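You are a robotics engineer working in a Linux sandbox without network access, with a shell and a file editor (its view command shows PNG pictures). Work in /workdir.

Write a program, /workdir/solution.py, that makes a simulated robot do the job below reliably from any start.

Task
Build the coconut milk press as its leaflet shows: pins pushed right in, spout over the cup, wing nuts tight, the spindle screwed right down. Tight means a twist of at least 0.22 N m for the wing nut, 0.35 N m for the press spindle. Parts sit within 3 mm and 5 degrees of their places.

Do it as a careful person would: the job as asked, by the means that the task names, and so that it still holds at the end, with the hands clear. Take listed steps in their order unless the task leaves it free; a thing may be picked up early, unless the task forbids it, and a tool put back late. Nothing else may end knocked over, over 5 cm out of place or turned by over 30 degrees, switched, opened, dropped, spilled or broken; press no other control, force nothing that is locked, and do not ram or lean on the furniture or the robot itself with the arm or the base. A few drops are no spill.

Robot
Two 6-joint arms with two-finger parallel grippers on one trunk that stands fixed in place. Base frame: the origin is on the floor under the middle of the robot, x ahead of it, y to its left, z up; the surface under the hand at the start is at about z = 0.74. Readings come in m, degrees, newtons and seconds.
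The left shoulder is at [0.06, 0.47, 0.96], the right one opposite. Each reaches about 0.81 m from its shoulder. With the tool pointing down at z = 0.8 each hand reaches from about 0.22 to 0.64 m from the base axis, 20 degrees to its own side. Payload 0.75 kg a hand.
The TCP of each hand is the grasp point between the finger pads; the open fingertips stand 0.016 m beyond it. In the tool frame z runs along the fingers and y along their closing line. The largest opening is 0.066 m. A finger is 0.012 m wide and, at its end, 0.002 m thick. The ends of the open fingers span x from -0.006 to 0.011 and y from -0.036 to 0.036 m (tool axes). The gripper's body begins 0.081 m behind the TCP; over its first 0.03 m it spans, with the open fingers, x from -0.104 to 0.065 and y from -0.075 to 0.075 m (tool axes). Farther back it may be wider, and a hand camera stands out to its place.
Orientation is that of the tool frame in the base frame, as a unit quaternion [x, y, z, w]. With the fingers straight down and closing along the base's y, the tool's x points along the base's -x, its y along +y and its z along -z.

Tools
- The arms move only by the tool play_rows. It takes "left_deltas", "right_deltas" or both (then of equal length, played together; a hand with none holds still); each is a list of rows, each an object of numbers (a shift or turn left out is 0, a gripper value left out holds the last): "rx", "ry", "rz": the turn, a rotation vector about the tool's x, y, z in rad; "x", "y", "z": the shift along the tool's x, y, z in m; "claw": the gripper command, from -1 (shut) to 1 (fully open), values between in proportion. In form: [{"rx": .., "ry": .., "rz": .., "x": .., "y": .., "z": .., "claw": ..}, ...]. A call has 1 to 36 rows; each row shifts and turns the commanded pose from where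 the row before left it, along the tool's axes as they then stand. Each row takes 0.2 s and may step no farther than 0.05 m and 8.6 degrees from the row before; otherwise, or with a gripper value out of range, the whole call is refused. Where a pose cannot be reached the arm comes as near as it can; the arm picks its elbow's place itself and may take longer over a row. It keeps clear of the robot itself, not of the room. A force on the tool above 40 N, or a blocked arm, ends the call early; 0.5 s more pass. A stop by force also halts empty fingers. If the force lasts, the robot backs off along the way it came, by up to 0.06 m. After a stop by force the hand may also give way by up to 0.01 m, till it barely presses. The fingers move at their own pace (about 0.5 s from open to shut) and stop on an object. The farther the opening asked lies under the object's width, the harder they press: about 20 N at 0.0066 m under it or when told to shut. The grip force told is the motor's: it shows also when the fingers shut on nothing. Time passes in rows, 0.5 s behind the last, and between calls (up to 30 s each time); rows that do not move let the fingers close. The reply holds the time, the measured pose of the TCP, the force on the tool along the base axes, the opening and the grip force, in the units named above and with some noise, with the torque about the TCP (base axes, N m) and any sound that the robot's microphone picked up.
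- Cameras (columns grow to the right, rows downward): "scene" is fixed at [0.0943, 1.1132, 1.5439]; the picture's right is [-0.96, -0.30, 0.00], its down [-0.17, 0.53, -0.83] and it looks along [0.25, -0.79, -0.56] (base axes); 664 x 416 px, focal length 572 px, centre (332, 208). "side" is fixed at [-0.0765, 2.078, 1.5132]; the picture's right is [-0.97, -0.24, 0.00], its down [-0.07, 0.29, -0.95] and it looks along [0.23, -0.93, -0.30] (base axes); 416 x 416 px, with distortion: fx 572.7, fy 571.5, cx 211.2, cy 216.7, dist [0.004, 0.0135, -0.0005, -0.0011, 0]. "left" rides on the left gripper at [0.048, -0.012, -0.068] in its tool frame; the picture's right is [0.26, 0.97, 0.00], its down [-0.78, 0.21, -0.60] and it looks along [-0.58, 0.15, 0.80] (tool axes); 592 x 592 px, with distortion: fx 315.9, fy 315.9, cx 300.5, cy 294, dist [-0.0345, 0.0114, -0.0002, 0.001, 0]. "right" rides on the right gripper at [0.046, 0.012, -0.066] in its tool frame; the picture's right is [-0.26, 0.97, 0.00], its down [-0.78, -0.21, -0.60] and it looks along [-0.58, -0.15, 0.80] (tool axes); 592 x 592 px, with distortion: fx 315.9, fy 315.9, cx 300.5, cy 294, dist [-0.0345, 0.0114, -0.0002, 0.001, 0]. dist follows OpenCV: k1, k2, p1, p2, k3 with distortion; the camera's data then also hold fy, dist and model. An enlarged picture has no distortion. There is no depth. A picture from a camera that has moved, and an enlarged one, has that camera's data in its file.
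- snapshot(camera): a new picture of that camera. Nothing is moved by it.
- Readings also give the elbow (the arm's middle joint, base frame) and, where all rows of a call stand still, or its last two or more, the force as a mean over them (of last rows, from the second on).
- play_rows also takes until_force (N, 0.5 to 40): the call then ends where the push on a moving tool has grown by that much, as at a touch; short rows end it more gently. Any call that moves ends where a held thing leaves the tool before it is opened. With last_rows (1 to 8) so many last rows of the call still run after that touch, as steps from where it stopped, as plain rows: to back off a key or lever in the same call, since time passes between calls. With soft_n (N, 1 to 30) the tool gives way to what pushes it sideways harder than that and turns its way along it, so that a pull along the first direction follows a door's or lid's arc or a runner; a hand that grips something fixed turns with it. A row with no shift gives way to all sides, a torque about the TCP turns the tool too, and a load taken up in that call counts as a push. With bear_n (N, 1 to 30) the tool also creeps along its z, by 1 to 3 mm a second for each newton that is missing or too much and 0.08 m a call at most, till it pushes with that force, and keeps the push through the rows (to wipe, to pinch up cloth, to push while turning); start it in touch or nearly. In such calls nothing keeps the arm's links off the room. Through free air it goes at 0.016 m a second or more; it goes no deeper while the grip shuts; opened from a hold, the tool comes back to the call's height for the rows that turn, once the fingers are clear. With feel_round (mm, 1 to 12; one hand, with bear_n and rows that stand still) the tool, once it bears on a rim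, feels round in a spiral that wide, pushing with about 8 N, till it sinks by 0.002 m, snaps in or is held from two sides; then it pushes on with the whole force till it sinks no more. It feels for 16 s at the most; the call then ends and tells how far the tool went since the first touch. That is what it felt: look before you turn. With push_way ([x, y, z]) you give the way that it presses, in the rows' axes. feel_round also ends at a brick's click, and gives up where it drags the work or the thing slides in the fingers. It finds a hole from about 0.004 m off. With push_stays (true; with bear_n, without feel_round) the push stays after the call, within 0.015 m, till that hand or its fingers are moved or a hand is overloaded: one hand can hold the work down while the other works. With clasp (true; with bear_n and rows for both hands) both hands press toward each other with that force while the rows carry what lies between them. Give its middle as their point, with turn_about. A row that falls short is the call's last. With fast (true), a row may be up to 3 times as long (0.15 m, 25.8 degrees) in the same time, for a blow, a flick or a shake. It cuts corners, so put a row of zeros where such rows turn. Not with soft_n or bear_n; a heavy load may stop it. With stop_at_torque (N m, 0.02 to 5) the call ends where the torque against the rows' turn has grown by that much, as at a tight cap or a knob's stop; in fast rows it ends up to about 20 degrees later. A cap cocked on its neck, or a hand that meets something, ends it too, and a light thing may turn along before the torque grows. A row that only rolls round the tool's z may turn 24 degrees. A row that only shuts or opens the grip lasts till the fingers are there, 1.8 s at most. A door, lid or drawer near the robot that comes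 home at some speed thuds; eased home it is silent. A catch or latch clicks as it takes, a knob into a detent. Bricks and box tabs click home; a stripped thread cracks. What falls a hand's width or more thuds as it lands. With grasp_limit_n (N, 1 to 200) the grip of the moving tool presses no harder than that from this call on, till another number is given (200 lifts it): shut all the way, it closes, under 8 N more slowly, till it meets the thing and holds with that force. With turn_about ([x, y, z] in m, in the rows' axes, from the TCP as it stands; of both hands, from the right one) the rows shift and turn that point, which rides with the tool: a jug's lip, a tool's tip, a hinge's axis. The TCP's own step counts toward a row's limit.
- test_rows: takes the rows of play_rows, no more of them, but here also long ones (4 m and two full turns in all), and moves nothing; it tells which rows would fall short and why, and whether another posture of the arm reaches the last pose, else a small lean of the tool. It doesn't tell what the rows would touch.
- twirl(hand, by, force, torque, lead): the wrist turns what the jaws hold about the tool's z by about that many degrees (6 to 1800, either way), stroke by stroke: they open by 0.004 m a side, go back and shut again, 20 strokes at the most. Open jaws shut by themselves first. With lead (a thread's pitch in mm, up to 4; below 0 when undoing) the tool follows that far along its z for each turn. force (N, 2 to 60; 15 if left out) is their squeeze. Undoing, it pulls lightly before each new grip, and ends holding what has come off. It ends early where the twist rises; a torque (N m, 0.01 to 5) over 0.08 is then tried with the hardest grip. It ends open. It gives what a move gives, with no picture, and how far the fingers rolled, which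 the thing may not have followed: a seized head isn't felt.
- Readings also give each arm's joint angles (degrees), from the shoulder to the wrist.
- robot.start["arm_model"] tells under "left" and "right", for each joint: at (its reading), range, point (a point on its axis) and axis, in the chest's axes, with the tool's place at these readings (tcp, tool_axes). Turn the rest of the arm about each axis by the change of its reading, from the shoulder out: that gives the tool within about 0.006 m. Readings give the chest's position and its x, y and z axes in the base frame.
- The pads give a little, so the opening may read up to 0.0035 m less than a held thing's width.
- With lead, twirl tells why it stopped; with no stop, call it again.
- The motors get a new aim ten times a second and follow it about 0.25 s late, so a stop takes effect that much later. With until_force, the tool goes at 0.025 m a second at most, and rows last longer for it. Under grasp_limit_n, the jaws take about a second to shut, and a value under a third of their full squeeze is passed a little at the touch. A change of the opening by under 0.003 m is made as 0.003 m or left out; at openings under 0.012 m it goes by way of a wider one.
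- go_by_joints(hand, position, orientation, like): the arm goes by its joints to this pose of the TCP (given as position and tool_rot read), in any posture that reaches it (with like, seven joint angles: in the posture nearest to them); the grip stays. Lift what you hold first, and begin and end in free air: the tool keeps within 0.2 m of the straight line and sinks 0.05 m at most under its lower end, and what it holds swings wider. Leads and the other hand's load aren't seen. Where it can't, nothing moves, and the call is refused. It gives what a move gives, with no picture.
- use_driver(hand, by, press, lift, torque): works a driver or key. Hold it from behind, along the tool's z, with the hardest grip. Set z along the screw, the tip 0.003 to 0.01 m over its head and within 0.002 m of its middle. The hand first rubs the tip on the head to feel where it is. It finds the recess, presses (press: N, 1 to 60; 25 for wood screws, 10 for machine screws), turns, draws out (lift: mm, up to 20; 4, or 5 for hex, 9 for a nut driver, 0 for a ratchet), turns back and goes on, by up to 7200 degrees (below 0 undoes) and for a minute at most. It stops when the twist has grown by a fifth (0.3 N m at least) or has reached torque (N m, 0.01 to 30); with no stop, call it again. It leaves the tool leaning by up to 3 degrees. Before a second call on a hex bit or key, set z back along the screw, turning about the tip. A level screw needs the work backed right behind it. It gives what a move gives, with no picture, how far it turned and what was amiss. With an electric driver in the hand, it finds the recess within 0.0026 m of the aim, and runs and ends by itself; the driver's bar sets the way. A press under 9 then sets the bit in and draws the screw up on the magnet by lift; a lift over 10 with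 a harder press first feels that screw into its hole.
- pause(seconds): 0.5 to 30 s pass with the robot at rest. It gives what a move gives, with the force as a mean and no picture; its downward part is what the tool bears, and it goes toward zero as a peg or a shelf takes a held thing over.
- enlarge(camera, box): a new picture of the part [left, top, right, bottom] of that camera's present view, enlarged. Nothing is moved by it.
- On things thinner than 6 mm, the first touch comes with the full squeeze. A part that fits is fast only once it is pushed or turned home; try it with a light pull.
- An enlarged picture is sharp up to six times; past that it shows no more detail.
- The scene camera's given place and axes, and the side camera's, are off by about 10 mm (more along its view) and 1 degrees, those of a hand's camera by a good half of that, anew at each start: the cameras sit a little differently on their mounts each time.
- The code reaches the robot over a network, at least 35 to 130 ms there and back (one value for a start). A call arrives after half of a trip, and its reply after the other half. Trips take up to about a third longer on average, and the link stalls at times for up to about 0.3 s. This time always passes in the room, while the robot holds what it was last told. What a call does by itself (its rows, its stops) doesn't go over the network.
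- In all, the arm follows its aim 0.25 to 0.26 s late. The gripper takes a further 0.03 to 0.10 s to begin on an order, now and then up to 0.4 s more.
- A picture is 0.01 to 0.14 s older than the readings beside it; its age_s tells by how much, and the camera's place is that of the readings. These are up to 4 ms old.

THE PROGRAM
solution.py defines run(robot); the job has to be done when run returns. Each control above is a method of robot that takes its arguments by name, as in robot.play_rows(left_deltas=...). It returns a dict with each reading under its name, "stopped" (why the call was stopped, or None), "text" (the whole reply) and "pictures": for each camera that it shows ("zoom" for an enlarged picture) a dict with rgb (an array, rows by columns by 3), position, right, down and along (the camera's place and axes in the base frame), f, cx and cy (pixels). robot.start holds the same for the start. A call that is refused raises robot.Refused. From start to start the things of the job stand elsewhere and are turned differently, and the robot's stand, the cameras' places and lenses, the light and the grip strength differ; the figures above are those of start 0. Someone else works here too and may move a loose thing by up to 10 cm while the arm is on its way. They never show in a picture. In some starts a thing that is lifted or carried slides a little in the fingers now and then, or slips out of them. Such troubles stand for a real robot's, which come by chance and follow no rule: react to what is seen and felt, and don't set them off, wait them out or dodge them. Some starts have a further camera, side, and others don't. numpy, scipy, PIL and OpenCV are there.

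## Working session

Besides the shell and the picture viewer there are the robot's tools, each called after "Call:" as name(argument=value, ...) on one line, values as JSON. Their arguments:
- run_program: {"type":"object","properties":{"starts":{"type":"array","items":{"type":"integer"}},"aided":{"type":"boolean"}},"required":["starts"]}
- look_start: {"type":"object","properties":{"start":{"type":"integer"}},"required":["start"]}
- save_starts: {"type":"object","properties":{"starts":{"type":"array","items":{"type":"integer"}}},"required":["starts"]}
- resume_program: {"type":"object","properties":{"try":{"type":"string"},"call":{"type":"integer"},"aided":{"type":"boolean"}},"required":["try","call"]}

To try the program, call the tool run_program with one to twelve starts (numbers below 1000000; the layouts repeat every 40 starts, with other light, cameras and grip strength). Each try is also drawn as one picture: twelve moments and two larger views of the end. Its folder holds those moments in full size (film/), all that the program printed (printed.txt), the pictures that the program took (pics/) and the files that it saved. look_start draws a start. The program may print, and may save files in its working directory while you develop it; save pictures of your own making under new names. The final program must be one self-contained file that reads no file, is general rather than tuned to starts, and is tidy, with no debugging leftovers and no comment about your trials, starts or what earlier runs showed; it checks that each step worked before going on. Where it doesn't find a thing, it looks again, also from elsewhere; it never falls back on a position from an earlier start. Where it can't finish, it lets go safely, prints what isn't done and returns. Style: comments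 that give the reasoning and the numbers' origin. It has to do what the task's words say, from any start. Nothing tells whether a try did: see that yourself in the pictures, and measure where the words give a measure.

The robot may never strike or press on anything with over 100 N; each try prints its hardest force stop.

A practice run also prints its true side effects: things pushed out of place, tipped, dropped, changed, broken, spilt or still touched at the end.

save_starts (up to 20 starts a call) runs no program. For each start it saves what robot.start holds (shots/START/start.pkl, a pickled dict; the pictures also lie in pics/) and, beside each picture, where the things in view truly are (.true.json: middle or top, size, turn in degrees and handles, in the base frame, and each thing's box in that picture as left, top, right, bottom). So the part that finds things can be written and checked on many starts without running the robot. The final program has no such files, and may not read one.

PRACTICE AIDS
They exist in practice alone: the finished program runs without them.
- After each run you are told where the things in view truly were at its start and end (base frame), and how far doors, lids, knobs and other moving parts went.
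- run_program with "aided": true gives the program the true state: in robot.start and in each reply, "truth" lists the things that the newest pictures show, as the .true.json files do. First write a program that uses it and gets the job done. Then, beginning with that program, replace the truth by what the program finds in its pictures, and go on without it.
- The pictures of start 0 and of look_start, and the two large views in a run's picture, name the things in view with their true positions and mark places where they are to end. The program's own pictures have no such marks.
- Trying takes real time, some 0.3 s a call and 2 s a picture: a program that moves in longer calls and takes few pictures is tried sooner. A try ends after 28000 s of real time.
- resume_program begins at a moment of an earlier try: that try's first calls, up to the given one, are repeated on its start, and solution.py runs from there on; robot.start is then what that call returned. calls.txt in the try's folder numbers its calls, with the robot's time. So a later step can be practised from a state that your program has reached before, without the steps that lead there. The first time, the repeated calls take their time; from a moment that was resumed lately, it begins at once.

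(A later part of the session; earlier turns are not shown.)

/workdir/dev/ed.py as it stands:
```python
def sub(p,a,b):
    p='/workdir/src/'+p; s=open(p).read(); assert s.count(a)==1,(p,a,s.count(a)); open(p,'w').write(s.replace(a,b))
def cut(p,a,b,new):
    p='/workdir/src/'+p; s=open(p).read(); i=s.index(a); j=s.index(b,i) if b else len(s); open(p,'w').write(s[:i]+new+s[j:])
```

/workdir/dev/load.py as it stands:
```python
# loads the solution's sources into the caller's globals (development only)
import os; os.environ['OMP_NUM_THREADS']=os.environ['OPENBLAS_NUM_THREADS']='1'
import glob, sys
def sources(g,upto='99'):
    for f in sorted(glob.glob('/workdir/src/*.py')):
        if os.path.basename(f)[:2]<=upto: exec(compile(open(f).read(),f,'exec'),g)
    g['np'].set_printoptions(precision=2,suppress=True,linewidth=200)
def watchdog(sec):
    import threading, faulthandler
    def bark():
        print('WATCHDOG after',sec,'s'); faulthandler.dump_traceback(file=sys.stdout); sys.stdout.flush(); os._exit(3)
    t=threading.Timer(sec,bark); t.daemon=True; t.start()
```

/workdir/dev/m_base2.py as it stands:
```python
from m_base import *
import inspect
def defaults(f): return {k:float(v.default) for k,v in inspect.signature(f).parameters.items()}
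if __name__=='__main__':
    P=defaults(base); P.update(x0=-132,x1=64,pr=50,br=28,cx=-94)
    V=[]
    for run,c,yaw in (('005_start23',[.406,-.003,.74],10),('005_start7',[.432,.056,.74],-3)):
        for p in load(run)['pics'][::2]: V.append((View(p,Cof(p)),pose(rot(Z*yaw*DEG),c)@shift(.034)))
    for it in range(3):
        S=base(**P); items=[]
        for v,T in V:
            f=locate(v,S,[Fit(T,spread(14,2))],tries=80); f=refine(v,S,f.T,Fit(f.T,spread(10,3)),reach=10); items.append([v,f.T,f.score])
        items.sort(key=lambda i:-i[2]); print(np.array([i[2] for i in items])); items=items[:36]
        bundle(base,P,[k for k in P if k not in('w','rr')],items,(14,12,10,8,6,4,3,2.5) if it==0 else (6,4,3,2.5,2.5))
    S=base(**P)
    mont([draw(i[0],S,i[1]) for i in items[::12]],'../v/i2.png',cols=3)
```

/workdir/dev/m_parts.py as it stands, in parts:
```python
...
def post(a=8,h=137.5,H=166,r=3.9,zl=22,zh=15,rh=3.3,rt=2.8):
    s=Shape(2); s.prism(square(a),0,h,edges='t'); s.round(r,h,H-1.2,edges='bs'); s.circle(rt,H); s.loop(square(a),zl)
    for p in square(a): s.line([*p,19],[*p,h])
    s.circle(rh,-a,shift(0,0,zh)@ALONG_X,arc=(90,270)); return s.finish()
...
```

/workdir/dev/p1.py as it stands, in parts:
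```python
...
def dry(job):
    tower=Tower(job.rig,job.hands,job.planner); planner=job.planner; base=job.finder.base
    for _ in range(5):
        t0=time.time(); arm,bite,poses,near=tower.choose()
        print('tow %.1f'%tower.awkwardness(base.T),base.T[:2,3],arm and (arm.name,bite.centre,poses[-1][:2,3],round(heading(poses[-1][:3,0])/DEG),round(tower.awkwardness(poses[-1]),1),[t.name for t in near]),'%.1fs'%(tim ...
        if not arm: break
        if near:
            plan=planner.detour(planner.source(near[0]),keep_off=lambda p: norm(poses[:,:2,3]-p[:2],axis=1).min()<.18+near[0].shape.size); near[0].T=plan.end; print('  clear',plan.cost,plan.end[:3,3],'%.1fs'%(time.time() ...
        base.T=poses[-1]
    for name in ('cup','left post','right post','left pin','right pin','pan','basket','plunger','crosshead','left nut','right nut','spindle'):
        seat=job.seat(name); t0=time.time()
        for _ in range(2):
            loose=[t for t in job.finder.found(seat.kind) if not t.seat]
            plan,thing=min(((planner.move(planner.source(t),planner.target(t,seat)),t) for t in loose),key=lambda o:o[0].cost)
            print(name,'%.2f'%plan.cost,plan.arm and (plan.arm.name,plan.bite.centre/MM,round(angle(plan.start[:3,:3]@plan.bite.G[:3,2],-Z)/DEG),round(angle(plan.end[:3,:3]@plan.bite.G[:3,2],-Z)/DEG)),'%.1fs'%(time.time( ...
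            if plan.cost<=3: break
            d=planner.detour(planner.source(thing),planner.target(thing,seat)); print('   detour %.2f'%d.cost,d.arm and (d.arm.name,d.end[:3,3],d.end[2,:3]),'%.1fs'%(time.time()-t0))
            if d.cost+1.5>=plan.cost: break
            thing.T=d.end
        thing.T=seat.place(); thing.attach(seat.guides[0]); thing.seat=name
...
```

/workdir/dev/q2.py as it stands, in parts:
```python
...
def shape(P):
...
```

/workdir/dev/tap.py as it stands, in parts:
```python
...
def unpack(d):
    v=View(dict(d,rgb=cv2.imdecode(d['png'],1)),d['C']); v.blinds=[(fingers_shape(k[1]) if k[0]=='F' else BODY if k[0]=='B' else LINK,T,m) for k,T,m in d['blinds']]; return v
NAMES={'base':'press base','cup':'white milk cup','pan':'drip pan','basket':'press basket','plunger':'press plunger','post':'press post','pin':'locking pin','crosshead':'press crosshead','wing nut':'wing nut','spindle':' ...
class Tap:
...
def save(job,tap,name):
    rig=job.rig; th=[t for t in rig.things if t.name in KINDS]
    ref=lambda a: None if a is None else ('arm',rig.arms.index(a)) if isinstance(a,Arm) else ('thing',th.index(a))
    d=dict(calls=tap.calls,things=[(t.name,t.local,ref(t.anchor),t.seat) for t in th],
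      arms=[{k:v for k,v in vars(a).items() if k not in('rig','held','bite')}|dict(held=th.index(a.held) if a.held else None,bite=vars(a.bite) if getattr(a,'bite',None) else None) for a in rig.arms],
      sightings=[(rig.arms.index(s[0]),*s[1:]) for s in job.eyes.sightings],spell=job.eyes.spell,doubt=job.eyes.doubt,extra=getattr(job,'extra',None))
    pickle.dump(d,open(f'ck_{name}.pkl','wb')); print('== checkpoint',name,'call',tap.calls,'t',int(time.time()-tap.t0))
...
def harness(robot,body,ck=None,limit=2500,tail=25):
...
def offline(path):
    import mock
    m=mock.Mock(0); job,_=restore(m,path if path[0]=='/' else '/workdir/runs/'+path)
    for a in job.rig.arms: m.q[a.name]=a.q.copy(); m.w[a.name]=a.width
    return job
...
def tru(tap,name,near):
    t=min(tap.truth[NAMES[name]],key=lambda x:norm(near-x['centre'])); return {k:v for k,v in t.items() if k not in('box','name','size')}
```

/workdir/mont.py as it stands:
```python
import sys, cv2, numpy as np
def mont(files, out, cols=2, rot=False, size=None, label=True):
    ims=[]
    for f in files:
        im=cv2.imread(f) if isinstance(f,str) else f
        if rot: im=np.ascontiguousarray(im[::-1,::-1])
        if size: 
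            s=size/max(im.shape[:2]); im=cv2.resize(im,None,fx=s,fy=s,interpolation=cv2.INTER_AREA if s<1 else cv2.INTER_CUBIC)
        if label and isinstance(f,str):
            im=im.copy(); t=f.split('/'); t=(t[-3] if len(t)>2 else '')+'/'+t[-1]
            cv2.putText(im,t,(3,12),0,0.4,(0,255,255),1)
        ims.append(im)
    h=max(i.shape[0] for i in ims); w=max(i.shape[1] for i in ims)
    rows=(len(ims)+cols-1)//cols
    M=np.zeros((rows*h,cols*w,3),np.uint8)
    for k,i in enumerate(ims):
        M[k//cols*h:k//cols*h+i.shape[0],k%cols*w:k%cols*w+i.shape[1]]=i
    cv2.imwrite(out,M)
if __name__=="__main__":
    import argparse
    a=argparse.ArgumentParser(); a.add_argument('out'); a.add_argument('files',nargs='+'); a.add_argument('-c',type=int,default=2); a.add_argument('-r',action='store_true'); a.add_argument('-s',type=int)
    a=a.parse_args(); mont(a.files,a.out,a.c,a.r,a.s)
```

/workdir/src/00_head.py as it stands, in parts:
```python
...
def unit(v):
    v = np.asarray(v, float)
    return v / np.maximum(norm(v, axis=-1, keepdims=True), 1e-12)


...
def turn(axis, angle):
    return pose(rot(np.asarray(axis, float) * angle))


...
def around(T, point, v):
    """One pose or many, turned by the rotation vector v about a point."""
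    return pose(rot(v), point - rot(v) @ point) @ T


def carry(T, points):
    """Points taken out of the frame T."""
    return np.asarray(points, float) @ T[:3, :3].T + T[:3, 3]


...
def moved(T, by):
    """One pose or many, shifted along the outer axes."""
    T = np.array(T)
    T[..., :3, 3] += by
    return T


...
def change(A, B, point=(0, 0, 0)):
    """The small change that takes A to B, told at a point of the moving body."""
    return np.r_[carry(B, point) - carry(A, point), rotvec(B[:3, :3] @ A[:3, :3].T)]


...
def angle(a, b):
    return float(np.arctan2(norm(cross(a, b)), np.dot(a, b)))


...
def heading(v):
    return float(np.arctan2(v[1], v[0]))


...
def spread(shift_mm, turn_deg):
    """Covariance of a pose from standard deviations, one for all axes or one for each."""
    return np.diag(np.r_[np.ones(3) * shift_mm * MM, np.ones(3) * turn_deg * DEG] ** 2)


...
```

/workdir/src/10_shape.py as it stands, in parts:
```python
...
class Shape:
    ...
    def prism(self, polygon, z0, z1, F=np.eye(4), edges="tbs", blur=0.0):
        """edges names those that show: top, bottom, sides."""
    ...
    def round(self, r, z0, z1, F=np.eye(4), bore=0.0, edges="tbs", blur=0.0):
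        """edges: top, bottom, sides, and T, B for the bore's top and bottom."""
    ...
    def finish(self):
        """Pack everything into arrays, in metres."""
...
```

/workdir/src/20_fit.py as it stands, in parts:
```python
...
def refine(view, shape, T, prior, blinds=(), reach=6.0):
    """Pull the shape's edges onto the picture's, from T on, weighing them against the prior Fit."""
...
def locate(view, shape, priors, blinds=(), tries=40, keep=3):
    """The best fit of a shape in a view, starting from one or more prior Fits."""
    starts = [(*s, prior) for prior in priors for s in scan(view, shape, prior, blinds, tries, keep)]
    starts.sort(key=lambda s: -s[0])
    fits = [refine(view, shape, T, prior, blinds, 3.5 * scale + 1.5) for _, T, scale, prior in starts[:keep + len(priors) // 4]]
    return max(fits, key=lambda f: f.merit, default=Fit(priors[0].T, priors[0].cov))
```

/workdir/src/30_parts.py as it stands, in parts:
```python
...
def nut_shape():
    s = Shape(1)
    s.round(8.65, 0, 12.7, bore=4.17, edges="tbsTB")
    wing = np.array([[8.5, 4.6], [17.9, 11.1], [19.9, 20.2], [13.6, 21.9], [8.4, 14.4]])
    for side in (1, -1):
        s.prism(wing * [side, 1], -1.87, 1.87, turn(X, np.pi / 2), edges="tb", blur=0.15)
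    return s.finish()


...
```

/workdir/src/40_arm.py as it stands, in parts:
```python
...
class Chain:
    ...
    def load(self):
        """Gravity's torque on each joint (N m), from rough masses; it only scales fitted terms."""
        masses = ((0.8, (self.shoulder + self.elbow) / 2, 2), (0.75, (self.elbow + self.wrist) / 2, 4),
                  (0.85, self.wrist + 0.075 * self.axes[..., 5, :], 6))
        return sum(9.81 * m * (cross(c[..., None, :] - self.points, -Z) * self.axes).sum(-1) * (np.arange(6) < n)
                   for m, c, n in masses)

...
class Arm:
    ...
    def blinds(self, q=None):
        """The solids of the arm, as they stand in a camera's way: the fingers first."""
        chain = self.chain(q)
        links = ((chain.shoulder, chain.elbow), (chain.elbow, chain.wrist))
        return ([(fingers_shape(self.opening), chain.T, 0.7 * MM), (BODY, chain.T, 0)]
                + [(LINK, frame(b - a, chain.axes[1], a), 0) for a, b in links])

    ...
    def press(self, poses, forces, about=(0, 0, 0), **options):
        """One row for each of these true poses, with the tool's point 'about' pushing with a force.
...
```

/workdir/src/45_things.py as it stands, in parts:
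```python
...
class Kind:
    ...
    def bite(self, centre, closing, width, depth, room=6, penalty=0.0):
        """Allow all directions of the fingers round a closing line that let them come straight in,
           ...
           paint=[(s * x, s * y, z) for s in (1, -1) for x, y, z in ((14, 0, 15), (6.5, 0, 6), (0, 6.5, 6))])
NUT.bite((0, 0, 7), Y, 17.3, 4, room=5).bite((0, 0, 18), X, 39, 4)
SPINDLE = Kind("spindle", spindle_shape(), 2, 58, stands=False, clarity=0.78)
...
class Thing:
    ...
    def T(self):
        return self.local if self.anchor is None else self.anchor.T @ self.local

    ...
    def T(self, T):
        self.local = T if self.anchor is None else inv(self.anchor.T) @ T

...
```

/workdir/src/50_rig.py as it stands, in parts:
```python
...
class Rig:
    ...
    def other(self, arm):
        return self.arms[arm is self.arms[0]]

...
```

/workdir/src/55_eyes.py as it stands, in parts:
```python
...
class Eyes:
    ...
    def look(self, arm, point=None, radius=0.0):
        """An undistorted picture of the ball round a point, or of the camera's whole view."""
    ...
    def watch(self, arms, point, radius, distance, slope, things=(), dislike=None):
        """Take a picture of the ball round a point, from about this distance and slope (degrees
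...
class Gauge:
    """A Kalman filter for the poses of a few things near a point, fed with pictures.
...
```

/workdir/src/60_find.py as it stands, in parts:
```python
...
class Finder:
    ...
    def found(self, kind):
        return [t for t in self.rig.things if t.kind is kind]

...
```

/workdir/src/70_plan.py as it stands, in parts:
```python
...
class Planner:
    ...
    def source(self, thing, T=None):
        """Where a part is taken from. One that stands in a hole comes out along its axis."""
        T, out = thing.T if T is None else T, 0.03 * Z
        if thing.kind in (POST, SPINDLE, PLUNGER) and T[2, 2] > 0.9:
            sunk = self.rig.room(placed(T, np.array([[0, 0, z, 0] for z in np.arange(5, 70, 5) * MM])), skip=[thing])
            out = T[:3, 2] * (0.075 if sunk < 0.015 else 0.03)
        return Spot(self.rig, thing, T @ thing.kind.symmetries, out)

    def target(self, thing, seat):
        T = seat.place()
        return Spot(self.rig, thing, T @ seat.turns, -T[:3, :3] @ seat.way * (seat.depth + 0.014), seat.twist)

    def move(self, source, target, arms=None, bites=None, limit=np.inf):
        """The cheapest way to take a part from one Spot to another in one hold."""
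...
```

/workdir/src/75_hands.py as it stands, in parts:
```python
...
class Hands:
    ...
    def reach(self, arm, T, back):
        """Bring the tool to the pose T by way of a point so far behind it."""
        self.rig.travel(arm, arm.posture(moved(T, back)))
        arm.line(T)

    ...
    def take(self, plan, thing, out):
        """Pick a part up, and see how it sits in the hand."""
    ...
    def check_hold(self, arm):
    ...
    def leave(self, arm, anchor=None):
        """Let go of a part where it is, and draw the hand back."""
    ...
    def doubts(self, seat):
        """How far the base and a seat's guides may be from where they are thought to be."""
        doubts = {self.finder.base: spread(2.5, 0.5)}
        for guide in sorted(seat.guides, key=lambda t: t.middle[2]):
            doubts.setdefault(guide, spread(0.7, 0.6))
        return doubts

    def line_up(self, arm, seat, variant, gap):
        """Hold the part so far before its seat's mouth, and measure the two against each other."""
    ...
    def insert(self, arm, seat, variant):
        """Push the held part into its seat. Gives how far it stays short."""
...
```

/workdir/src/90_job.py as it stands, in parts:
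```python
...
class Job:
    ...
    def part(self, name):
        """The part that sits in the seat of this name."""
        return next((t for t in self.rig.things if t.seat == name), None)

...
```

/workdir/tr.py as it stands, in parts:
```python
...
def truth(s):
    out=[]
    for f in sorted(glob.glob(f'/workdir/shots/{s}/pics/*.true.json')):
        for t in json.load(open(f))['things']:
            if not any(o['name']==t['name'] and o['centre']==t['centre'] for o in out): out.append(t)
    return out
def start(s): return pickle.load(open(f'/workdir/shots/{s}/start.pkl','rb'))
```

View /workdir/runs/025_start5/film.png

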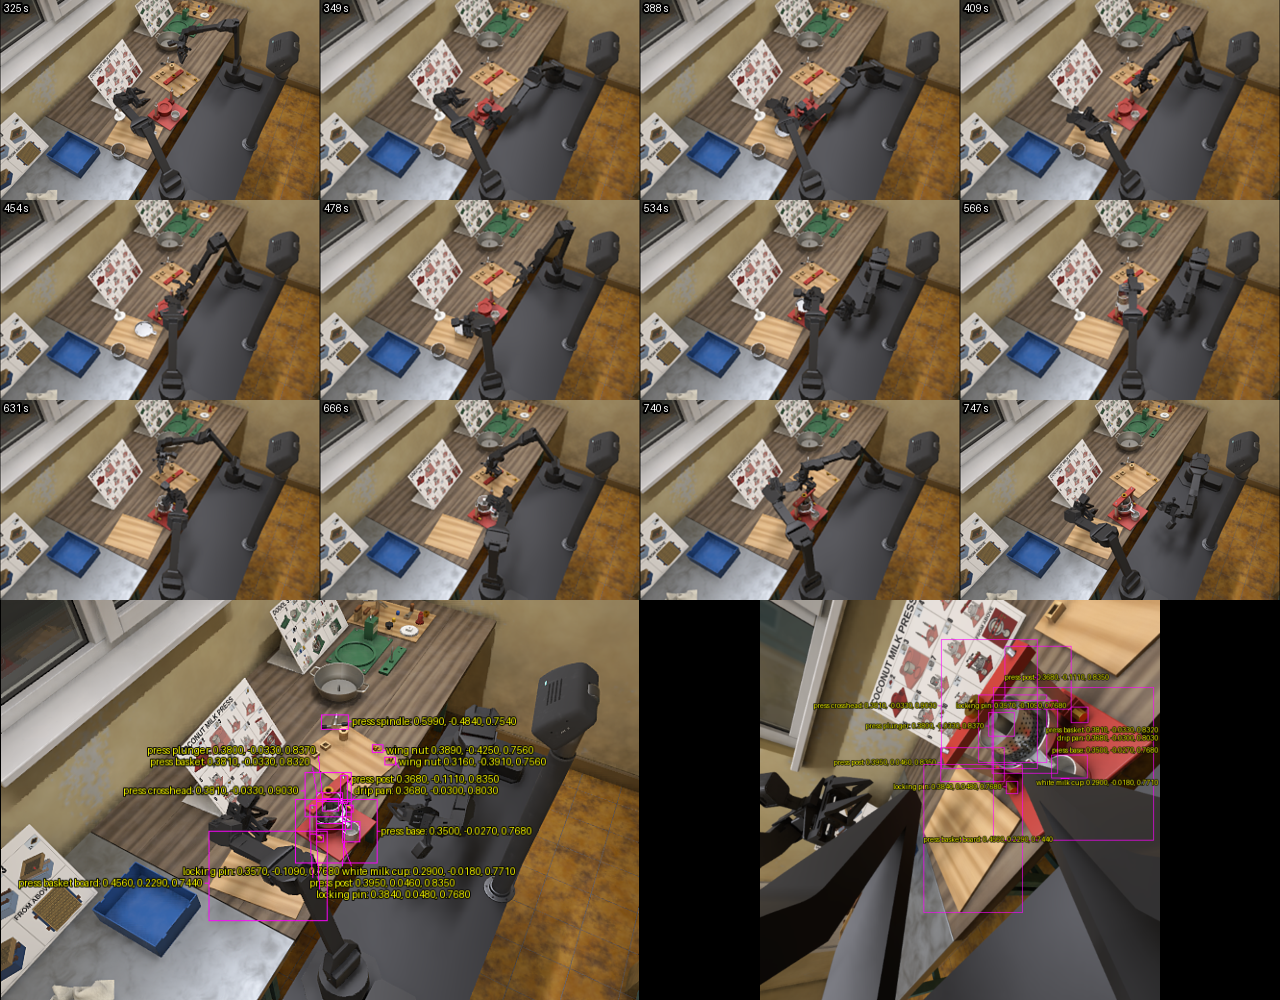

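```bash
cd /workdir; cat > solution.py <<'E'
import sys; sys.path.append('/workdir/dev')
from tap import *
def body(job,tap):
    h=job.hands
    seat=job.seat('left nut'); planner=job.planner
    for t in job.finder.found(NUT): print(t.T)
    plan,thing=min(((planner.move(planner.source(t), planner.target(t, seat)), t) for t in job.finder.found(NUT)), key=lambda o: o[0].cost)
    print(plan.cost,plan.arm.name,plan.bite.centre/MM,angle(plan.start[:3,:3]@plan.bite.G[:3,2],-Z)/DEG,angle(plan.end[:3,:3]@plan.bite.G[:3,2],-Z)/DEG)
    arm=plan.arm
    h.take(plan,thing,planner.source(thing).out)
    save(job,tap,'held')
    variant = min(seat.turns, key=lambda S: norm(change(seat.place() @ S, plan.end)[3:]))
    goal=seat.place()@variant
    h.reach(arm,moved(goal,(seat.depth+.008)*Z)@inv(thing.local),.006*Z)
    h.line_up(arm,seat,variant,.008)
    job.extra=variant
    save(job,tap,'lined')
    print(h.insert(arm,seat,variant))
    v=job.eyes.look(job.rig.other(arm),thing.middle,.035); print(tru(tap,'wing nut',thing.middle))
    job.eyes.drawn.append((v,thing.shape,inv(v.C)@thing.T))
def run(robot): harness(robot,body,'/workdir/runs/025_start5/ck_crosshead.pkl',tail=50)
E
```

```text
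(no output)
```

Call:
resume_program(try="025_start5", call=459, aided=true)

```text
start 5: the program ran to its end; ended at 796 s after 28 calls; force stops 0; side effects: press nut1 is still touched; picture: runs/026_start5/film.png
truly, at the start (base frame, m): press base middle [0.492, -0.052, 0.768], turned -96.0 degrees; white milk cup middle [0.542, 0.278, 0.767], turned -159.0 degrees; drip pan middle [0.404, 0.172, 0.763], turned -83.0 degrees; press basket middle [0.462, 0.386, 0.777], turned 94.0 degrees; press plunger middle [0.627, 0.154, 0.784], turned 14.0 degrees; press post middle [0.58, -0.283, 0.831], turned -105.0 degrees; locking pin middle [0.349, -0.2, 0.755], turned -22.0 degrees; press post middle [0.564, -0.341, 0.831], turned -105.0 degrees; locking pin middle [0.376, -0.291, 0.755], turned -105.0 degrees; press crosshead middle [0.471, -0.342, 0.761], turned -105.0 degrees; wing nut middle [0.316, -0.391, 0.756], turned 179.0 degrees; wing nut middle [0.389, -0.425, 0.756], turned -7.0 degrees; press spindle middle [0.599, -0.484, 0.754], turned -156.0 degrees; press frame board middle [0.461, -0.339, 0.765], turned -105.0 degrees; press basket board middle [0.456, 0.229, 0.744], turned -83.0 degrees
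truly, at the end (base frame, m): press base middle [0.35, -0.027, 0.768], turned -100.0 degrees; white milk cup middle [0.29, -0.018, 0.771], turned 175.0 degrees; drip pan middle [0.368, -0.03, 0.803], turned -100.0 degrees; press basket middle [0.381, -0.033, 0.832], turned -111.0 degrees; press plunger middle [0.38, -0.033, 0.837], turned 33.0 degrees; press post middle [0.368, -0.111, 0.835], turned -100.0 degrees; locking pin middle [0.357, -0.109, 0.768], turned -100.0 degrees; press post middle [0.395, 0.046, 0.835], turned -100.0 degrees; locking pin middle [0.384, 0.048, 0.768], turned -100.0 degrees; press crosshead middle [0.382, -0.033, 0.903], turned 80.0 degrees; wing nut middle [0.316, -0.391, 0.756], turned 179.0 degrees; wing nut middle [0.395, 0.044, 0.926], turned 156.0 degrees; press spindle middle [0.599, -0.484, 0.754], turned -156.0 degrees; press basket board middle [0.456, 0.229, 0.744], turned -83.0 degrees; press leaflet middle [0.8, -0.08, 0.873], turned -87.0 degrees; press frame board middle [0.461, -0.339, 0.765], turned -105.0 degrees
[[-0.99 -0.01 -0.12  0.39]
 [ 0.12  0.   -0.99 -0.42]
 [ 0.01 -1.   -0.    0.76]
 [ 0.    0.    0.    1.  ]]
[[ 1.   -0.01  0.01  0.32]
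 [-0.01 -0.    1.   -0.41]
 [-0.01 -1.   -0.    0.76]
 [ 0.    0.    0.    1.  ]]
0.2210157139429877 right [ 0.  0. 18.] 50.15183224625024 40.2140950496315
   v0 hover 0.80 [-1.33  0.99 -3.82  0.02 -0.36 -0.62]
   settle 1.5675670527331669
   settle 0.8940467046518724 [-0.49  0.41 -0.62 -0.2   0.33  0.18]
   width 40.3 of 39.0 [ 0.43 -0.47  0.16 -0.35 -0.01  0.1 ]
      v1 right wing nut 0.79 share 0.98 [ 0.77  2.23 -0.27  0.07 -0.17 -0.24]
== checkpoint held call 470 t 16
      v2 right base 0.00 share 0.00 [0. 0. 0. 0. 0. 0.]
      v2 right post 0.69 share 0.07 [-1.81 -0.6   1.41 -0.04  0.1   0.06]
      v2 right crosshead 0.77 share 0.16 [ 0.2   1.59 -1.11 -0.05 -0.1  -0.2 ]
      v2 right wing nut 0.73 share 0.98 [-0.11 -0.03 -0.07  0.21 -0.19 -0.73]
     doubt 0.81 [-0.51 -0.82  0.25]
      v3 left base 0.00 share 0.00 [0. 0. 0. 0. 0. 0.]
      v3 left post 0.64 share 0.11 [ 1.32  1.82  1.39 -0.18  0.19  0.53]
      v3 left crosshead 0.75 share 0.32 [ 0.5  -2.48 -1.11 -0.68 -0.15 -0.45]
      v3 left wing nut 0.68 share 0.95 [-0.81  5.64  0.93 -0.82 -1.46  0.88]
     doubt 1.03 [-0.48  0.81  0.34]
      v4 left base 0.00 share 0.00 [0. 0. 0. 0. 0. 0.]
      v4 left post 0.62 share 0.10 [ 1.22  2.15  0.83  0.18  0.07 -0.29]
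      v4 left crosshead 0.83 share 0.31 [-0.84 -1.67 -0.62 -0.45  0.45  0.46]
      v4 left wing nut 0.80 share 0.98 [ 5.96  3.08  3.72  0.29  0.67 -1.59]
     doubt 1.14 [-0.66 -0.66 -0.36]
      v5 left base 0.00 share 0.00 [0. 0. 0. 0. 0. 0.]
      v5 left post 0.57 share 0.06 [ 1.48  2.05  4.2   0.37 -0.49  0.13]
      v5 left crosshead 0.71 share 0.29 [-1.09  0.24  0.49 -0.05  0.35 -0.06]
      v5 left wing nut 0.73 share 0.66 [-4.91 -1.42 -2.77 -0.69  1.41 -0.58]
   lined up, doubt 0.90 [ 3.1  -1.37  1.68  0.5  -0.67  1.6 ]
== checkpoint lined call 479 t 42
      F 0 miss along 6.9 [0.42 0.19] [-0.22  0.07 -0.09] [-1.6  0.2  0.1]
      F 0 miss along 1.6 [-0.18  0.36] [-0.44 -0.04  0.27] [-0.1  0.2  2.2]
      F 2 miss along -0.9 [-0.69 -1.83] [ 0.2  -0.02  0.11] [-2.7 -3.4  0.4]
-0.000883662861954252
{'centre': [0.395, 0.044, 0.926], 'yaw': 156.0, 'tilt': 1, 'foot_top_z': [0.914, 0.938]}
== checkpoint end call 487 t 53
```

```bash
cd /workdir; python -c "
from mont import mont; import glob
mont(sorted(glob.glob('runs/026_start5/ov/*.jpg'))[1:],'v/m1.png',3,size=500)"
```

```text
(no output)
```

View /workdir/v/m1.png

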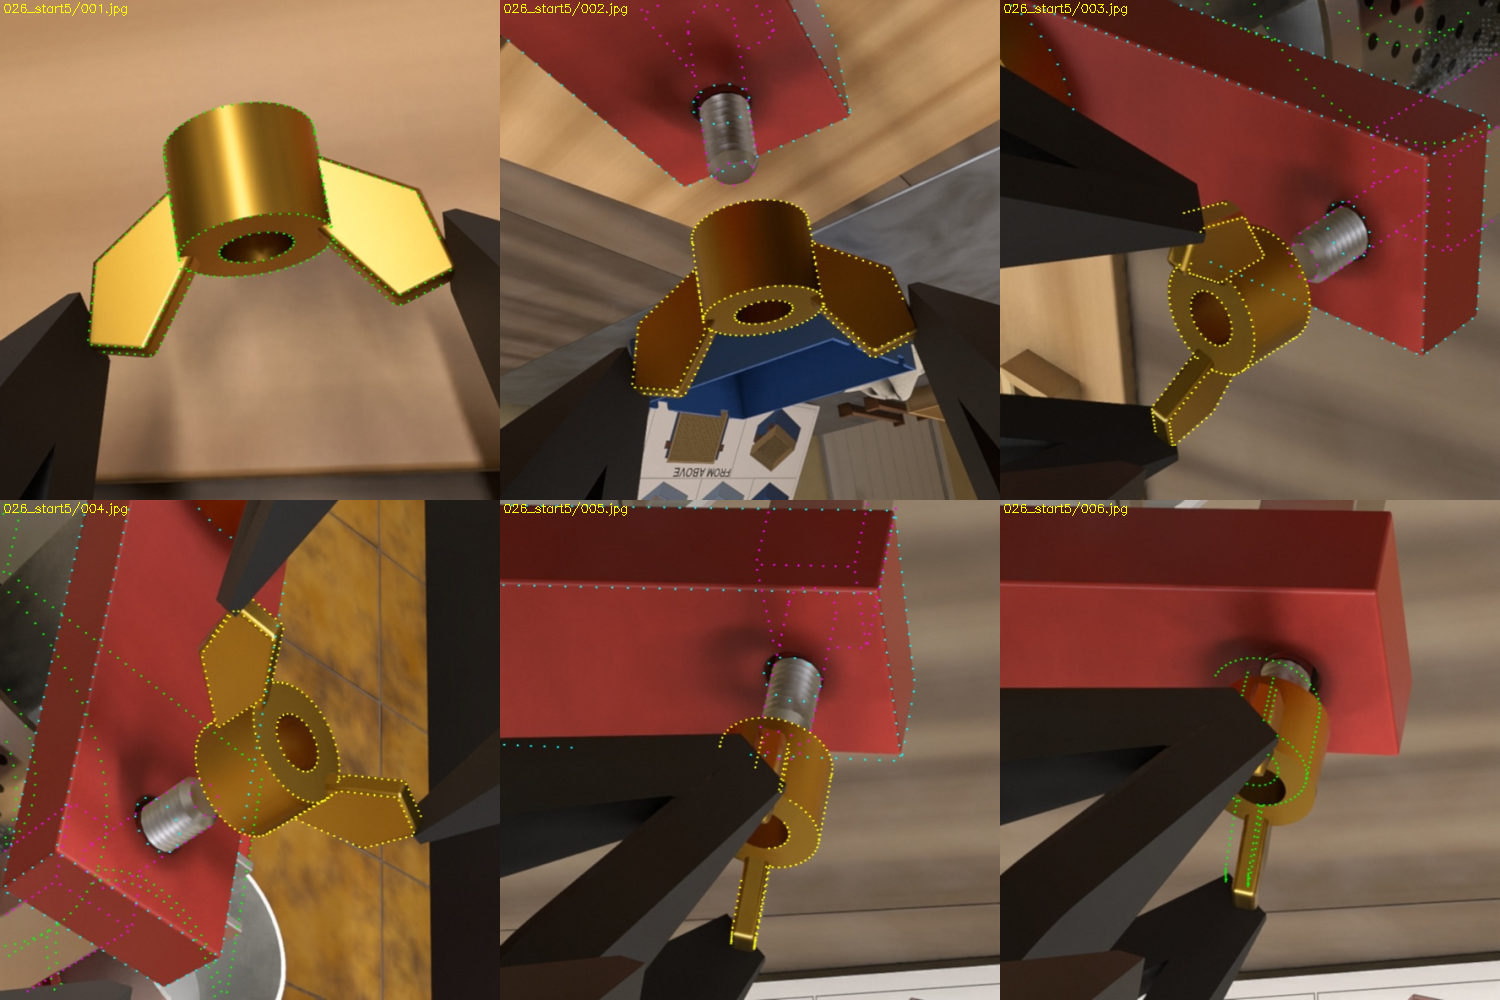

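```bash
cd /workdir/dev; cat > r1.py <<'E'
from tap import *
job=offline('026_start5/ck_lined.pkl'); rig=job.rig
views=[unpack(d) for d in pickle.load(open('/workdir/runs/026_start5/views.pkl','rb'))]
nut=rig.arms[1].held; post=job.part('left post'); ch=job.part('crosshead')
top=carry(post.T,[0,0,.166])
for n in (2,3,4,5):
    v=views[n]; print('view',n,'sight',unit(top-v.eye),norm(top-v.eye))
    for t,pt in ((ch,top),(post,top),(nut,top)):
        pr=Fit(t.T,spread(5,1))
        f=locate(v,t.shape,[pr],job.eyes.blinds(t),tries=150,keep=6)
        f=refine(v,t.shape,f.T,Fit(f.T,spread(20,1)),job.eyes.blinds(t))
        c=change(t.T,f.T,carry(inv(t.T),pt)); s=unit(top-v.eye)
        print('  ',t.name,'%.2f'%f.score,'depth %.1f'%(c[:3]@s/MM),(c[:3]-s*(c[:3]@s))/MM,c[3:]/DEG)
E
python r1.py
```

```text
view 2 sight [ 0.45  0.71 -0.54] 0.10329830177492894
   crosshead 0.79 depth -0.1 [0. 0. 0.] [ 0.38 -0.26  0.17]
   post 0.60 depth -1.9 [ 0.02 -0.03 -0.02] [-0.43  0.46  0.  ]
   wing nut 0.72 depth -4.8 [3.24 0.26 3.03] [ 1.12 -1.63  0.66]
view 3 sight [ 0.38 -0.66 -0.65] 0.25887422359280166
   crosshead 0.77 depth 2.2 [1.9  0.65 0.45] [-0.63 -0.59 -0.04]
   post 0.62 depth -6.3 [1.95 0.65 0.48] [-0.4  -0.68  1.45]
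   wing nut 0.72 depth -9.1 [ 4.69 -0.13  2.87] [ 0.31 -1.74  1.3 ]
view 4 sight [-0.53 -0.54 -0.65] 0.2586589870026625
   crosshead 0.83 depth 1.0 [ 0.17  0.52 -0.57] [-0.42  0.41  0.4 ]
   post 0.60 depth -4.2 [ 0.13  0.59 -0.59] [-0.74  0.85 -0.37]
   wing nut 0.79 depth -12.3 [ 2.08 -1.52 -0.44] [ 0.28 -1.57  0.62]
view 5 sight [ 0.66 -0.37 -0.65] 0.25890608033475915
   crosshead 0.87 depth 4.4 [1.72 1.07 1.14] [ 0.1  -0.5   0.04]
   post 0.00 depth 0.0 [0. 0. 0.] [0. 0. 0.]
   wing nut 0.71 depth -7.2 [2.31 0.66 1.96] [ 0.37 -1.12  0.93]
```

```bash
cd /workdir; cat tr.py; python -c "
from tr import *
import collections
c=collections.defaultdict(collections.Counter)
for s in range(40):
    try: T=truth(s)
    except Exception as e: continue
    for t in (T if isinstance(T,list) else sum(T.values(),[])):
        c[t['name']][tuple(t['size'])]+=1
for k,v in c.items(): print(k,v.most_common(6))
print([t for t in (T if isinstance(T,list) else sum(T.values(),[])) if t['name']=='wing nut'])
"; cat dev/m_parts.py | head -60
```

```text
import json,glob,pickle,numpy as np
def truth(s):
    out=[]
    for f in sorted(glob.glob(f'/workdir/shots/{s}/pics/*.true.json')):
        for t in json.load(open(f))['things']:
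            if not any(o['name']==t['name'] and o['centre']==t['centre'] for o in out): out.append(t)
    return out
def start(s): return pickle.load(open(f'/workdir/shots/{s}/start.pkl','rb'))
press base [((0.204, 0.196, 0.056), 40)]
white milk cup [((0.054, 0.054, 0.038), 40)]
drip pan [((0.12, 0.146, 0.03), 40)]
press basket [((0.085, 0.085, 0.065), 40)]
press plunger [((0.078, 0.078, 0.074), 40)]
press post [((0.016, 0.016, 0.166), 80)]
locking pin [((0.014, 0.051, 0.014), 80)]
press crosshead [((0.192, 0.034, 0.026), 40)]
wing nut [((0.042, 0.017, 0.023), 80)]
press spindle [((0.11, 0.024, 0.086), 40)]
press frame board [((0.25, 0.3, 0.05), 40)]
press basket board [((0.25, 0.3, 0.008), 38)]
press leaflet [((0.42, 0.193, 0.265), 5)]
stirrer pan [((0.207, 0.269, 0.072), 2)]
[{'name': 'wing nut', 'centre': [0.287, -0.375, 0.75], 'size': [0.042, 0.017, 0.023], 'yaw': 168.0, 'tilt': 83, 'foot_top_z': [0.74, 0.759]}, {'name': 'wing nut', 'centre': [0.372, -0.321, 0.756], 'size': [0.042, 0.017, 0.023], 'yaw': 42.0, 'tilt': 90, 'foot_top_z': [0.748, 0.765]}]
from m_base2 import *
from tr import truth
def cup(r=27,h=38,ri=25.5,fl=2,rb=25.5,rf=24.5):
    s=Shape(2); s.round(r,h-1,h,bore=ri,edges='tT'); s.round(min(rb,r),fl,h-1,bore=max(rf,ri)-.0 if max(rf,ri)<rb-.6 else rb-.6,edges=''); s.round(rb,0,fl,edges='b',blur=.2); s.circle(rf,fl)
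    for k in range(12): s.outline(k*3*Z+Z,(k*3+3)*Z,rb+(r-rb)*(k*3+2)/h)
    return s.finish()
def pan(r=60,h=30,ri=57.5,fl=11,z0=8,L=86,w=11,wi=8.5,sh=26,lr=43.5,lR=50,lw=3.5,lh=21):
    s=Shape(3); s.round(r,fl,h,bore=ri,edges=''); s.round(r,z0,fl,edges=''); s.outline(z0*Z,h*Z,r); s.round(30,0,z0,edges='')
    for R,z in((r,h),(ri,h),(ri,fl),(r,z0)): s.circle(R,z,arc=(-167,167))
    for sg in(1,-1):
        s.prism(rectangle(-L,-r-1,sg*wi,sg*w),z0,sh,edges='')
        s.line([-L,sg*w,sh],[-r-1,sg*w,sh]); s.line([-L,sg*wi,sh],[-r-1,sg*wi,sh]); s.line([-L,sg*wi,fl],[-r-1,sg*wi,fl]);s.line([-L,sg*w,z0],[-r-1,sg*w,z0]); s.line([-L,sg*w,z0],[-L,sg*w,sh])
    s.line([-L,-wi,fl],[-L,wi,fl])
    for k in range(4): s.prism(rectangle(lr,lR,-lw,lw),fl,lh,turn(Z,(45+90*k)*DEG),edges='tb',blur=.3)
    return s.finish()
def basket(r=42.5,h=65,ri=40):
    s=Shape(2.5); s.round(r,0,h,bore=ri,edges='tTBbs'); return s.finish()
def plunger(r=39,t=8,rs=10,h=74,rt=8,ch=2):
    s=Shape(2); s.round(r,0,t,edges='tb'); s.round(rs,t,h-ch,edges='s'); s.circle(rt,h); s.circle(rs,h-ch,blur=.3); s.circle(rs,t,blur=.4); return s.finish()
def post(a=8,h=137.5,H=166,r=3.9,zl=22,zh=15,rh=3.3,rt=2.8):
    s=Shape(2); s.prism(square(a),0,h,edges='t'); s.round(r,h,H-1.2,edges='bs'); s.circle(rt,H); s.loop(square(a),zl)
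    for p in square(a): s.line([*p,19],[*p,h])
    s.circle(rh,-a,shift(0,0,zh)@ALONG_X,arc=(90,270)); return s.finish()
def pin(R=7.58,L=20,r=3,tip=31,ch=3,rt=1.3):
    s=Shape(1); s.prism(np.array([R*level((k+.5)*45*DEG)[:2] for k in range(8)]),-L,0,blur=.1); s.round(r,0,tip-ch,edges='s'); s.circle(rt,tip)
    return s.finish()
def nut(r=8.5,h=13,ri=4,t=1.6,ax=8.5,az=4.5,bx=19,bz=11,cx=21,cz=21,dx=15,dz=23,ex=7,ez=13):
    s=Shape(1); s.round(r,0,h,bore=ri,edges='tbsTB')
    for sg in(1,-1): s.prism(np.array([[ax,az],[bx,bz],[cx,cz],[dx,dz],[ex,ez]])*[sg,1],-t,t,turn(X,np.pi/2),edges='tb',blur=.1)
    return s.finish()
def head(L=95,w=16,h=16,r=15,H=26,ri=8.7,hy=80,hr=4.5):
    s=Shape(2.5); s.prism(rectangle(-w,w,-L,L),0,h); s.round(r,h,H,bore=ri,edges='tbsT')
    for y in(hy,-hy): s.circle(hr,h,shift(0,y))
    return s.finish()
def spindle(r=7.7,z1=42,R=12,H=86,zb=76,rb=4.5,k0=31,k1=55,rk=7.5,rt=5.5):
    s=Shape(1.5); s.round(r,2,z1,edges='s',blur=.3); s.circle(rt,0); s.round(R,z1,H); F=shift(0,0,zb)@ALONG_Y
    s.round(rb,-k0,k0,F,edges='s')
    for sg in(1,-1):
        G=F@turn(X,np.pi*(sg<0)); s.round(rk,k0+1.5,k1-2,G,edges='sb'); s.circle(rk-2,k1,G,blur=.3)
    return s.finish()
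def board(w=125,l=150,t=8,px=100,p1=85,p2=25,a=14,ph=26,ai=10,sx=90,sy=-60,sr=17,sH=50,si=9):
    s=Shape(3); s.prism(rectangle(-l,l,-w,w),0,t,blur=.3)
    for y in(p1,p2): s.prism(square(a),t,ph,shift(px,y)); s.loop(square(ai),ph,shift(px,y))
    s.round(sr,t,sH,shift(sx,sy),bore=si,edges='tbsT'); return s.finish()
def poses(name,t,S):
    c=np.array(t['centre']); y=t['yaw']*DEG; out=[]
    if name in('white milk cup','press basket','press plunger','drip pan','press post','press crosshead','press frame board'): Rs=[rot(Z*(y+np.pi/2))]
    elif name=='locking pin': Rs=[rot(Z*(y+k*np.pi))@ALONG_Y[:3,:3]@rot(Z*j*22.5*DEG) for k in(0,1) for j in (0,)]
    else:
        b=rot(Z*np.pi/2) if name=='press spindle' else np.eye(3)
        Rs=[rot(Z*(y+k*np.pi))@rot(X*t['tilt']*DEG)@b for k in(0,1)]
    return [pose(R,c-R@S.middle) for R in Rs]
B={'white milk cup':(cup,['r','h']),'drip pan':(pan,['r','h']),'press basket':(basket,['r','h']),'press plunger':(plunger,['r','h']),'press post':(post,['a']),'locking pin':(pin,['R']),'wing nut':(nut,['r']),'press crosshead':(head,['hy']),'press spindle':(spindle,['R','H']),'press frame board':(board,['w','l'])}
def gather(name,S,runs=(('006_start4',4),('006_start10',10)),wide=(14,3.5)):
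    items=[]
    for run,s in runs:
        n=0
        for p in load(run)['pics']:
            if p['tag']==name or name=='press frame board' and p['tag'] in('press post','press crosshead','press spindle'):
                ts=[t for t in truth(s) if t['name']==name]; v=View(p,Cof(p))
```

```bash
cd /workdir; cat > /tmp/e.py <<'E'
import sys; sys.path.append('/workdir/dev')
from ed import *
cut('30_parts.py','    s.round(8.65, 0, 12.7','    return s.finish()','''    s.round(9.05, 0, 13.3, bore=4.37, edges="tbsTB")
    wing = np.array([[8.9, 4.8], [18.75, 11.6], [20.85, 21.15], [14.25, 22.95], [8.8, 15.1]])
    for side in (1, -1):
        s.prism(wing * [side, 1], -1.96, 1.96, turn(X, np.pi / 2), edges="tb", blur=0.15)
''')
sub('45_things.py','NUT.bite((0, 0, 7), Y, 17.3, 4, room=5).bite((0, 0, 18), X, 39, 4)','NUT.bite((0, 0, 7.5), Y, 17.8, 4, room=5).bite((0, 0, 19), X, 41.5, 4)')
E
python /tmp/e.py
cat >> dev/tap.py <<'E'
def measure(job,tap,thing,seat,cam,msg='',move=False):
    g=Gauge(job.eyes,thing.anchor if isinstance(thing.anchor,Arm) else None,thing.middle,{**job.hands.doubts(seat),thing:spread(2,(3,3,12))})
    v=job.eyes.watch([cam],thing.middle,.04,.22,30,[thing]) if move else job.eyes.look(cam,thing.middle,thing.shape.size+.015)
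    g.take(v); L=inv(job.part('crosshead').T)@thing.T; t=tru(tap,thing.name,thing.middle)
    print('M',msg,'score %.2f'%g.scores[thing],'xyz',L[:3,3]/MM,'tilt %.1f yaw %.0f'%(angle(L[:3,2],Z)/DEG,heading(thing.T[:3,0])/DEG),'| true',t['centre'],t['yaw'],t['tilt'],t['foot_top_z'])
E
cat > solution.py <<'E'
import sys; sys.path.append('/workdir/dev')
from tap import *
def body(job,tap):
    h=job.hands; cam,arm=job.rig.arms; nut=arm.held; seat=job.seat('left nut')
    h.check_hold(arm); measure(job,tap,nut,seat,cam,'start',True)
    tip=carry(nut.local,[0,0,0]); T0=arm.T
    def st(m): print('   ',m,change(T0,arm.T,tip)/np.repeat([MM,DEG],3),arm.force,arm.moment,tap.last['text'][-150:] if 'ound' in tap.last['text'] else '')
    arm.press([T0]*3,[-Z*4]*3,tip); st('4N'); measure(job,tap,nut,seat,cam,'4N')
    arm.press([moved(T0,.008*Z)]*3,[0*Z]*3,tip); st('pull'); measure(job,tap,nut,seat,cam,'pull')
    arm.press([T0]*3,[-Z*3]*3,tip); st('3N'); measure(job,tap,nut,seat,cam,'3N')
    p=carry(T0,tip)
    for a0 in (0,30):
        P=[around(T0,p,-Z*a*DEG) for a in np.arange(a0+5,a0+31,5)]
        arm.press(P,[-Z*3]*len(P),tip); st('turned'); nut.T=nut.T; measure(job,tap,nut,seat,cam,'turn')
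    arm.press([moved(P[-1],.008*Z)]*3,[0*Z]*3,tip); st('pull'); measure(job,tap,nut,seat,cam,'pull')
    arm.press([P[-1]]*3,[-Z*3]*3,tip); st('3N')
    h.leave(arm,seat.guides[0]); measure(job,tap,nut,seat,cam,'left',True); nut.seat='left nut'
def run(robot): harness(robot,body,'/workdir/runs/026_start5/ck_end.pkl',tail=1)
E
```

```text
(no output)
```

Call:
resume_program(try="026_start5", call=487, aided=true)

```text
start 5: the program ran to its end; ended at 815 s after 20 calls; force stops 0; side effects: none; picture: runs/027_start5/film.png
truly, at the start (base frame, m): press base middle [0.492, -0.052, 0.768], turned -96.0 degrees; white milk cup middle [0.542, 0.278, 0.767], turned -159.0 degrees; drip pan middle [0.404, 0.172, 0.763], turned -83.0 degrees; press basket middle [0.462, 0.386, 0.777], turned 94.0 degrees; press plunger middle [0.627, 0.154, 0.784], turned 14.0 degrees; press post middle [0.58, -0.283, 0.831], turned -105.0 degrees; locking pin middle [0.349, -0.2, 0.755], turned -22.0 degrees; press post middle [0.564, -0.341, 0.831], turned -105.0 degrees; locking pin middle [0.376, -0.291, 0.755], turned -105.0 degrees; press crosshead middle [0.471, -0.342, 0.761], turned -105.0 degrees; wing nut middle [0.316, -0.391, 0.756], turned 179.0 degrees; wing nut middle [0.389, -0.425, 0.756], turned -7.0 degrees; press spindle middle [0.599, -0.484, 0.754], turned -156.0 degrees; press frame board middle [0.461, -0.339, 0.765], turned -105.0 degrees; press basket board middle [0.456, 0.229, 0.744], turned -83.0 degrees
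truly, at the end (base frame, m): press base middle [0.35, -0.027, 0.768], turned -100.0 degrees; white milk cup middle [0.29, -0.018, 0.771], turned 175.0 degrees; drip pan middle [0.368, -0.03, 0.803], turned -100.0 degrees; press basket middle [0.381, -0.033, 0.832], turned -111.0 degrees; press plunger middle [0.38, -0.033, 0.837], turned 33.0 degrees; press post middle [0.368, -0.111, 0.835], turned -100.0 degrees; locking pin middle [0.357, -0.109, 0.768], turned -100.0 degrees; press post middle [0.395, 0.047, 0.835], turned -100.0 degrees; locking pin middle [0.384, 0.049, 0.767], turned -100.0 degrees; press crosshead middle [0.381, -0.033, 0.903], turned 80.0 degrees; wing nut middle [0.316, -0.391, 0.756], turned 179.0 degrees; wing nut middle [0.395, 0.047, 0.925], turned 96.0 degrees; press spindle middle [0.599, -0.484, 0.754], turned -156.0 degrees; press basket board middle [0.456, 0.229, 0.744], turned -83.0 degrees
== checkpoint end call 507 t 46
```

```bash
cd /workdir; grep -v 'settle\|^     doubt\|^      v' runs/027_start5/log.txt; tail -5 runs/027_start5/calls.txt | cut -c1-300
```

```text
M start score 0.75 xyz [  1.13 -79.53  25.73] tilt 0.6 yaw 156 | true [0.395, 0.044, 0.926] 156.0 1 [0.914, 0.938]
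    4N [-1.35 -0.66 -0.75 -0.4   0.31  0.14] [-2.72 -3.12  2.53] [ 0.15 -0.07 -0.02] 
M 4N score 0.74 xyz [  2.31 -80.32  25.45] tilt 1.1 yaw 156 | true [0.394, 0.044, 0.925] 157.0 1 [0.913, 0.937]
    pull [-1.35 -0.71  6.85 -0.07  0.26 -0.08] [ 1.08  1.75 -4.11] [-0.09  0.02  0.03] 
M pull score 0.75 xyz [  1.33 -78.27  32.27] tilt 1.9 yaw 156 | true [0.394, 0.044, 0.932] 156.0 2 [0.921, 0.944]
    3N [-0.32 -0.11  3.15  0.44  0.06 -0.41] [-0.7  -0.37  5.58] [ 0.16 -0.03 -0.08] 
M 3N score 0.76 xyz [  0.65 -76.83  28.59] tilt 3.2 yaw 156 | true [0.395, 0.044, 0.929] 156.0 4 [0.917, 0.941]
    turned [  0.03  -0.14   3.41   0.5    0.49 -30.37] [-3.1 -6.   2.6] [ 0.06 -0.01  0.11] 
M turn score 0.79 xyz [  2.75 -77.54  28.39] tilt 2.7 yaw 126 | true [0.396, 0.045, 0.929] 126.0 4 [0.917, 0.941]
    turned [ -1.48  -0.81  -0.35   0.38   0.98 -60.21] [-1.9 -7.9  0.3] [0.07 0.04 0.13] 
M turn score 0.76 xyz [  1.42 -80.93  24.64] tilt 0.7 yaw 96 | true [0.394, 0.044, 0.925] 96.0 1 [0.913, 0.937]
    pull [ -2.92  -0.87   0.75  -0.02   0.99 -60.9 ] [-3.72 -9.06 -6.49] [ 0.32 -0.04  0.03] 
M pull score 0.79 xyz [  1.52 -81.15  24.71] tilt 0.1 yaw 95 | true [0.393, 0.044, 0.926] 96.0 1 [0.914, 0.938]
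    3N [ -0.96   0.48  -0.61   0.25   0.27 -60.08] [1.43 4.21 5.02] [-0.06  0.03 -0.04] 
M left score 0.79 xyz [  1.39 -81.06  24.63] tilt 0.8 yaw 96 | true [0.395, 0.047, 0.925] 96.0 0 [0.913, 0.936]
== checkpoint end call 507 t 46
503 811.1 s play_rows
504 811.9 s play_rows
505 812.9 s play_rows
506 814.5 s play_rows
507 814.7 s enlarge
```

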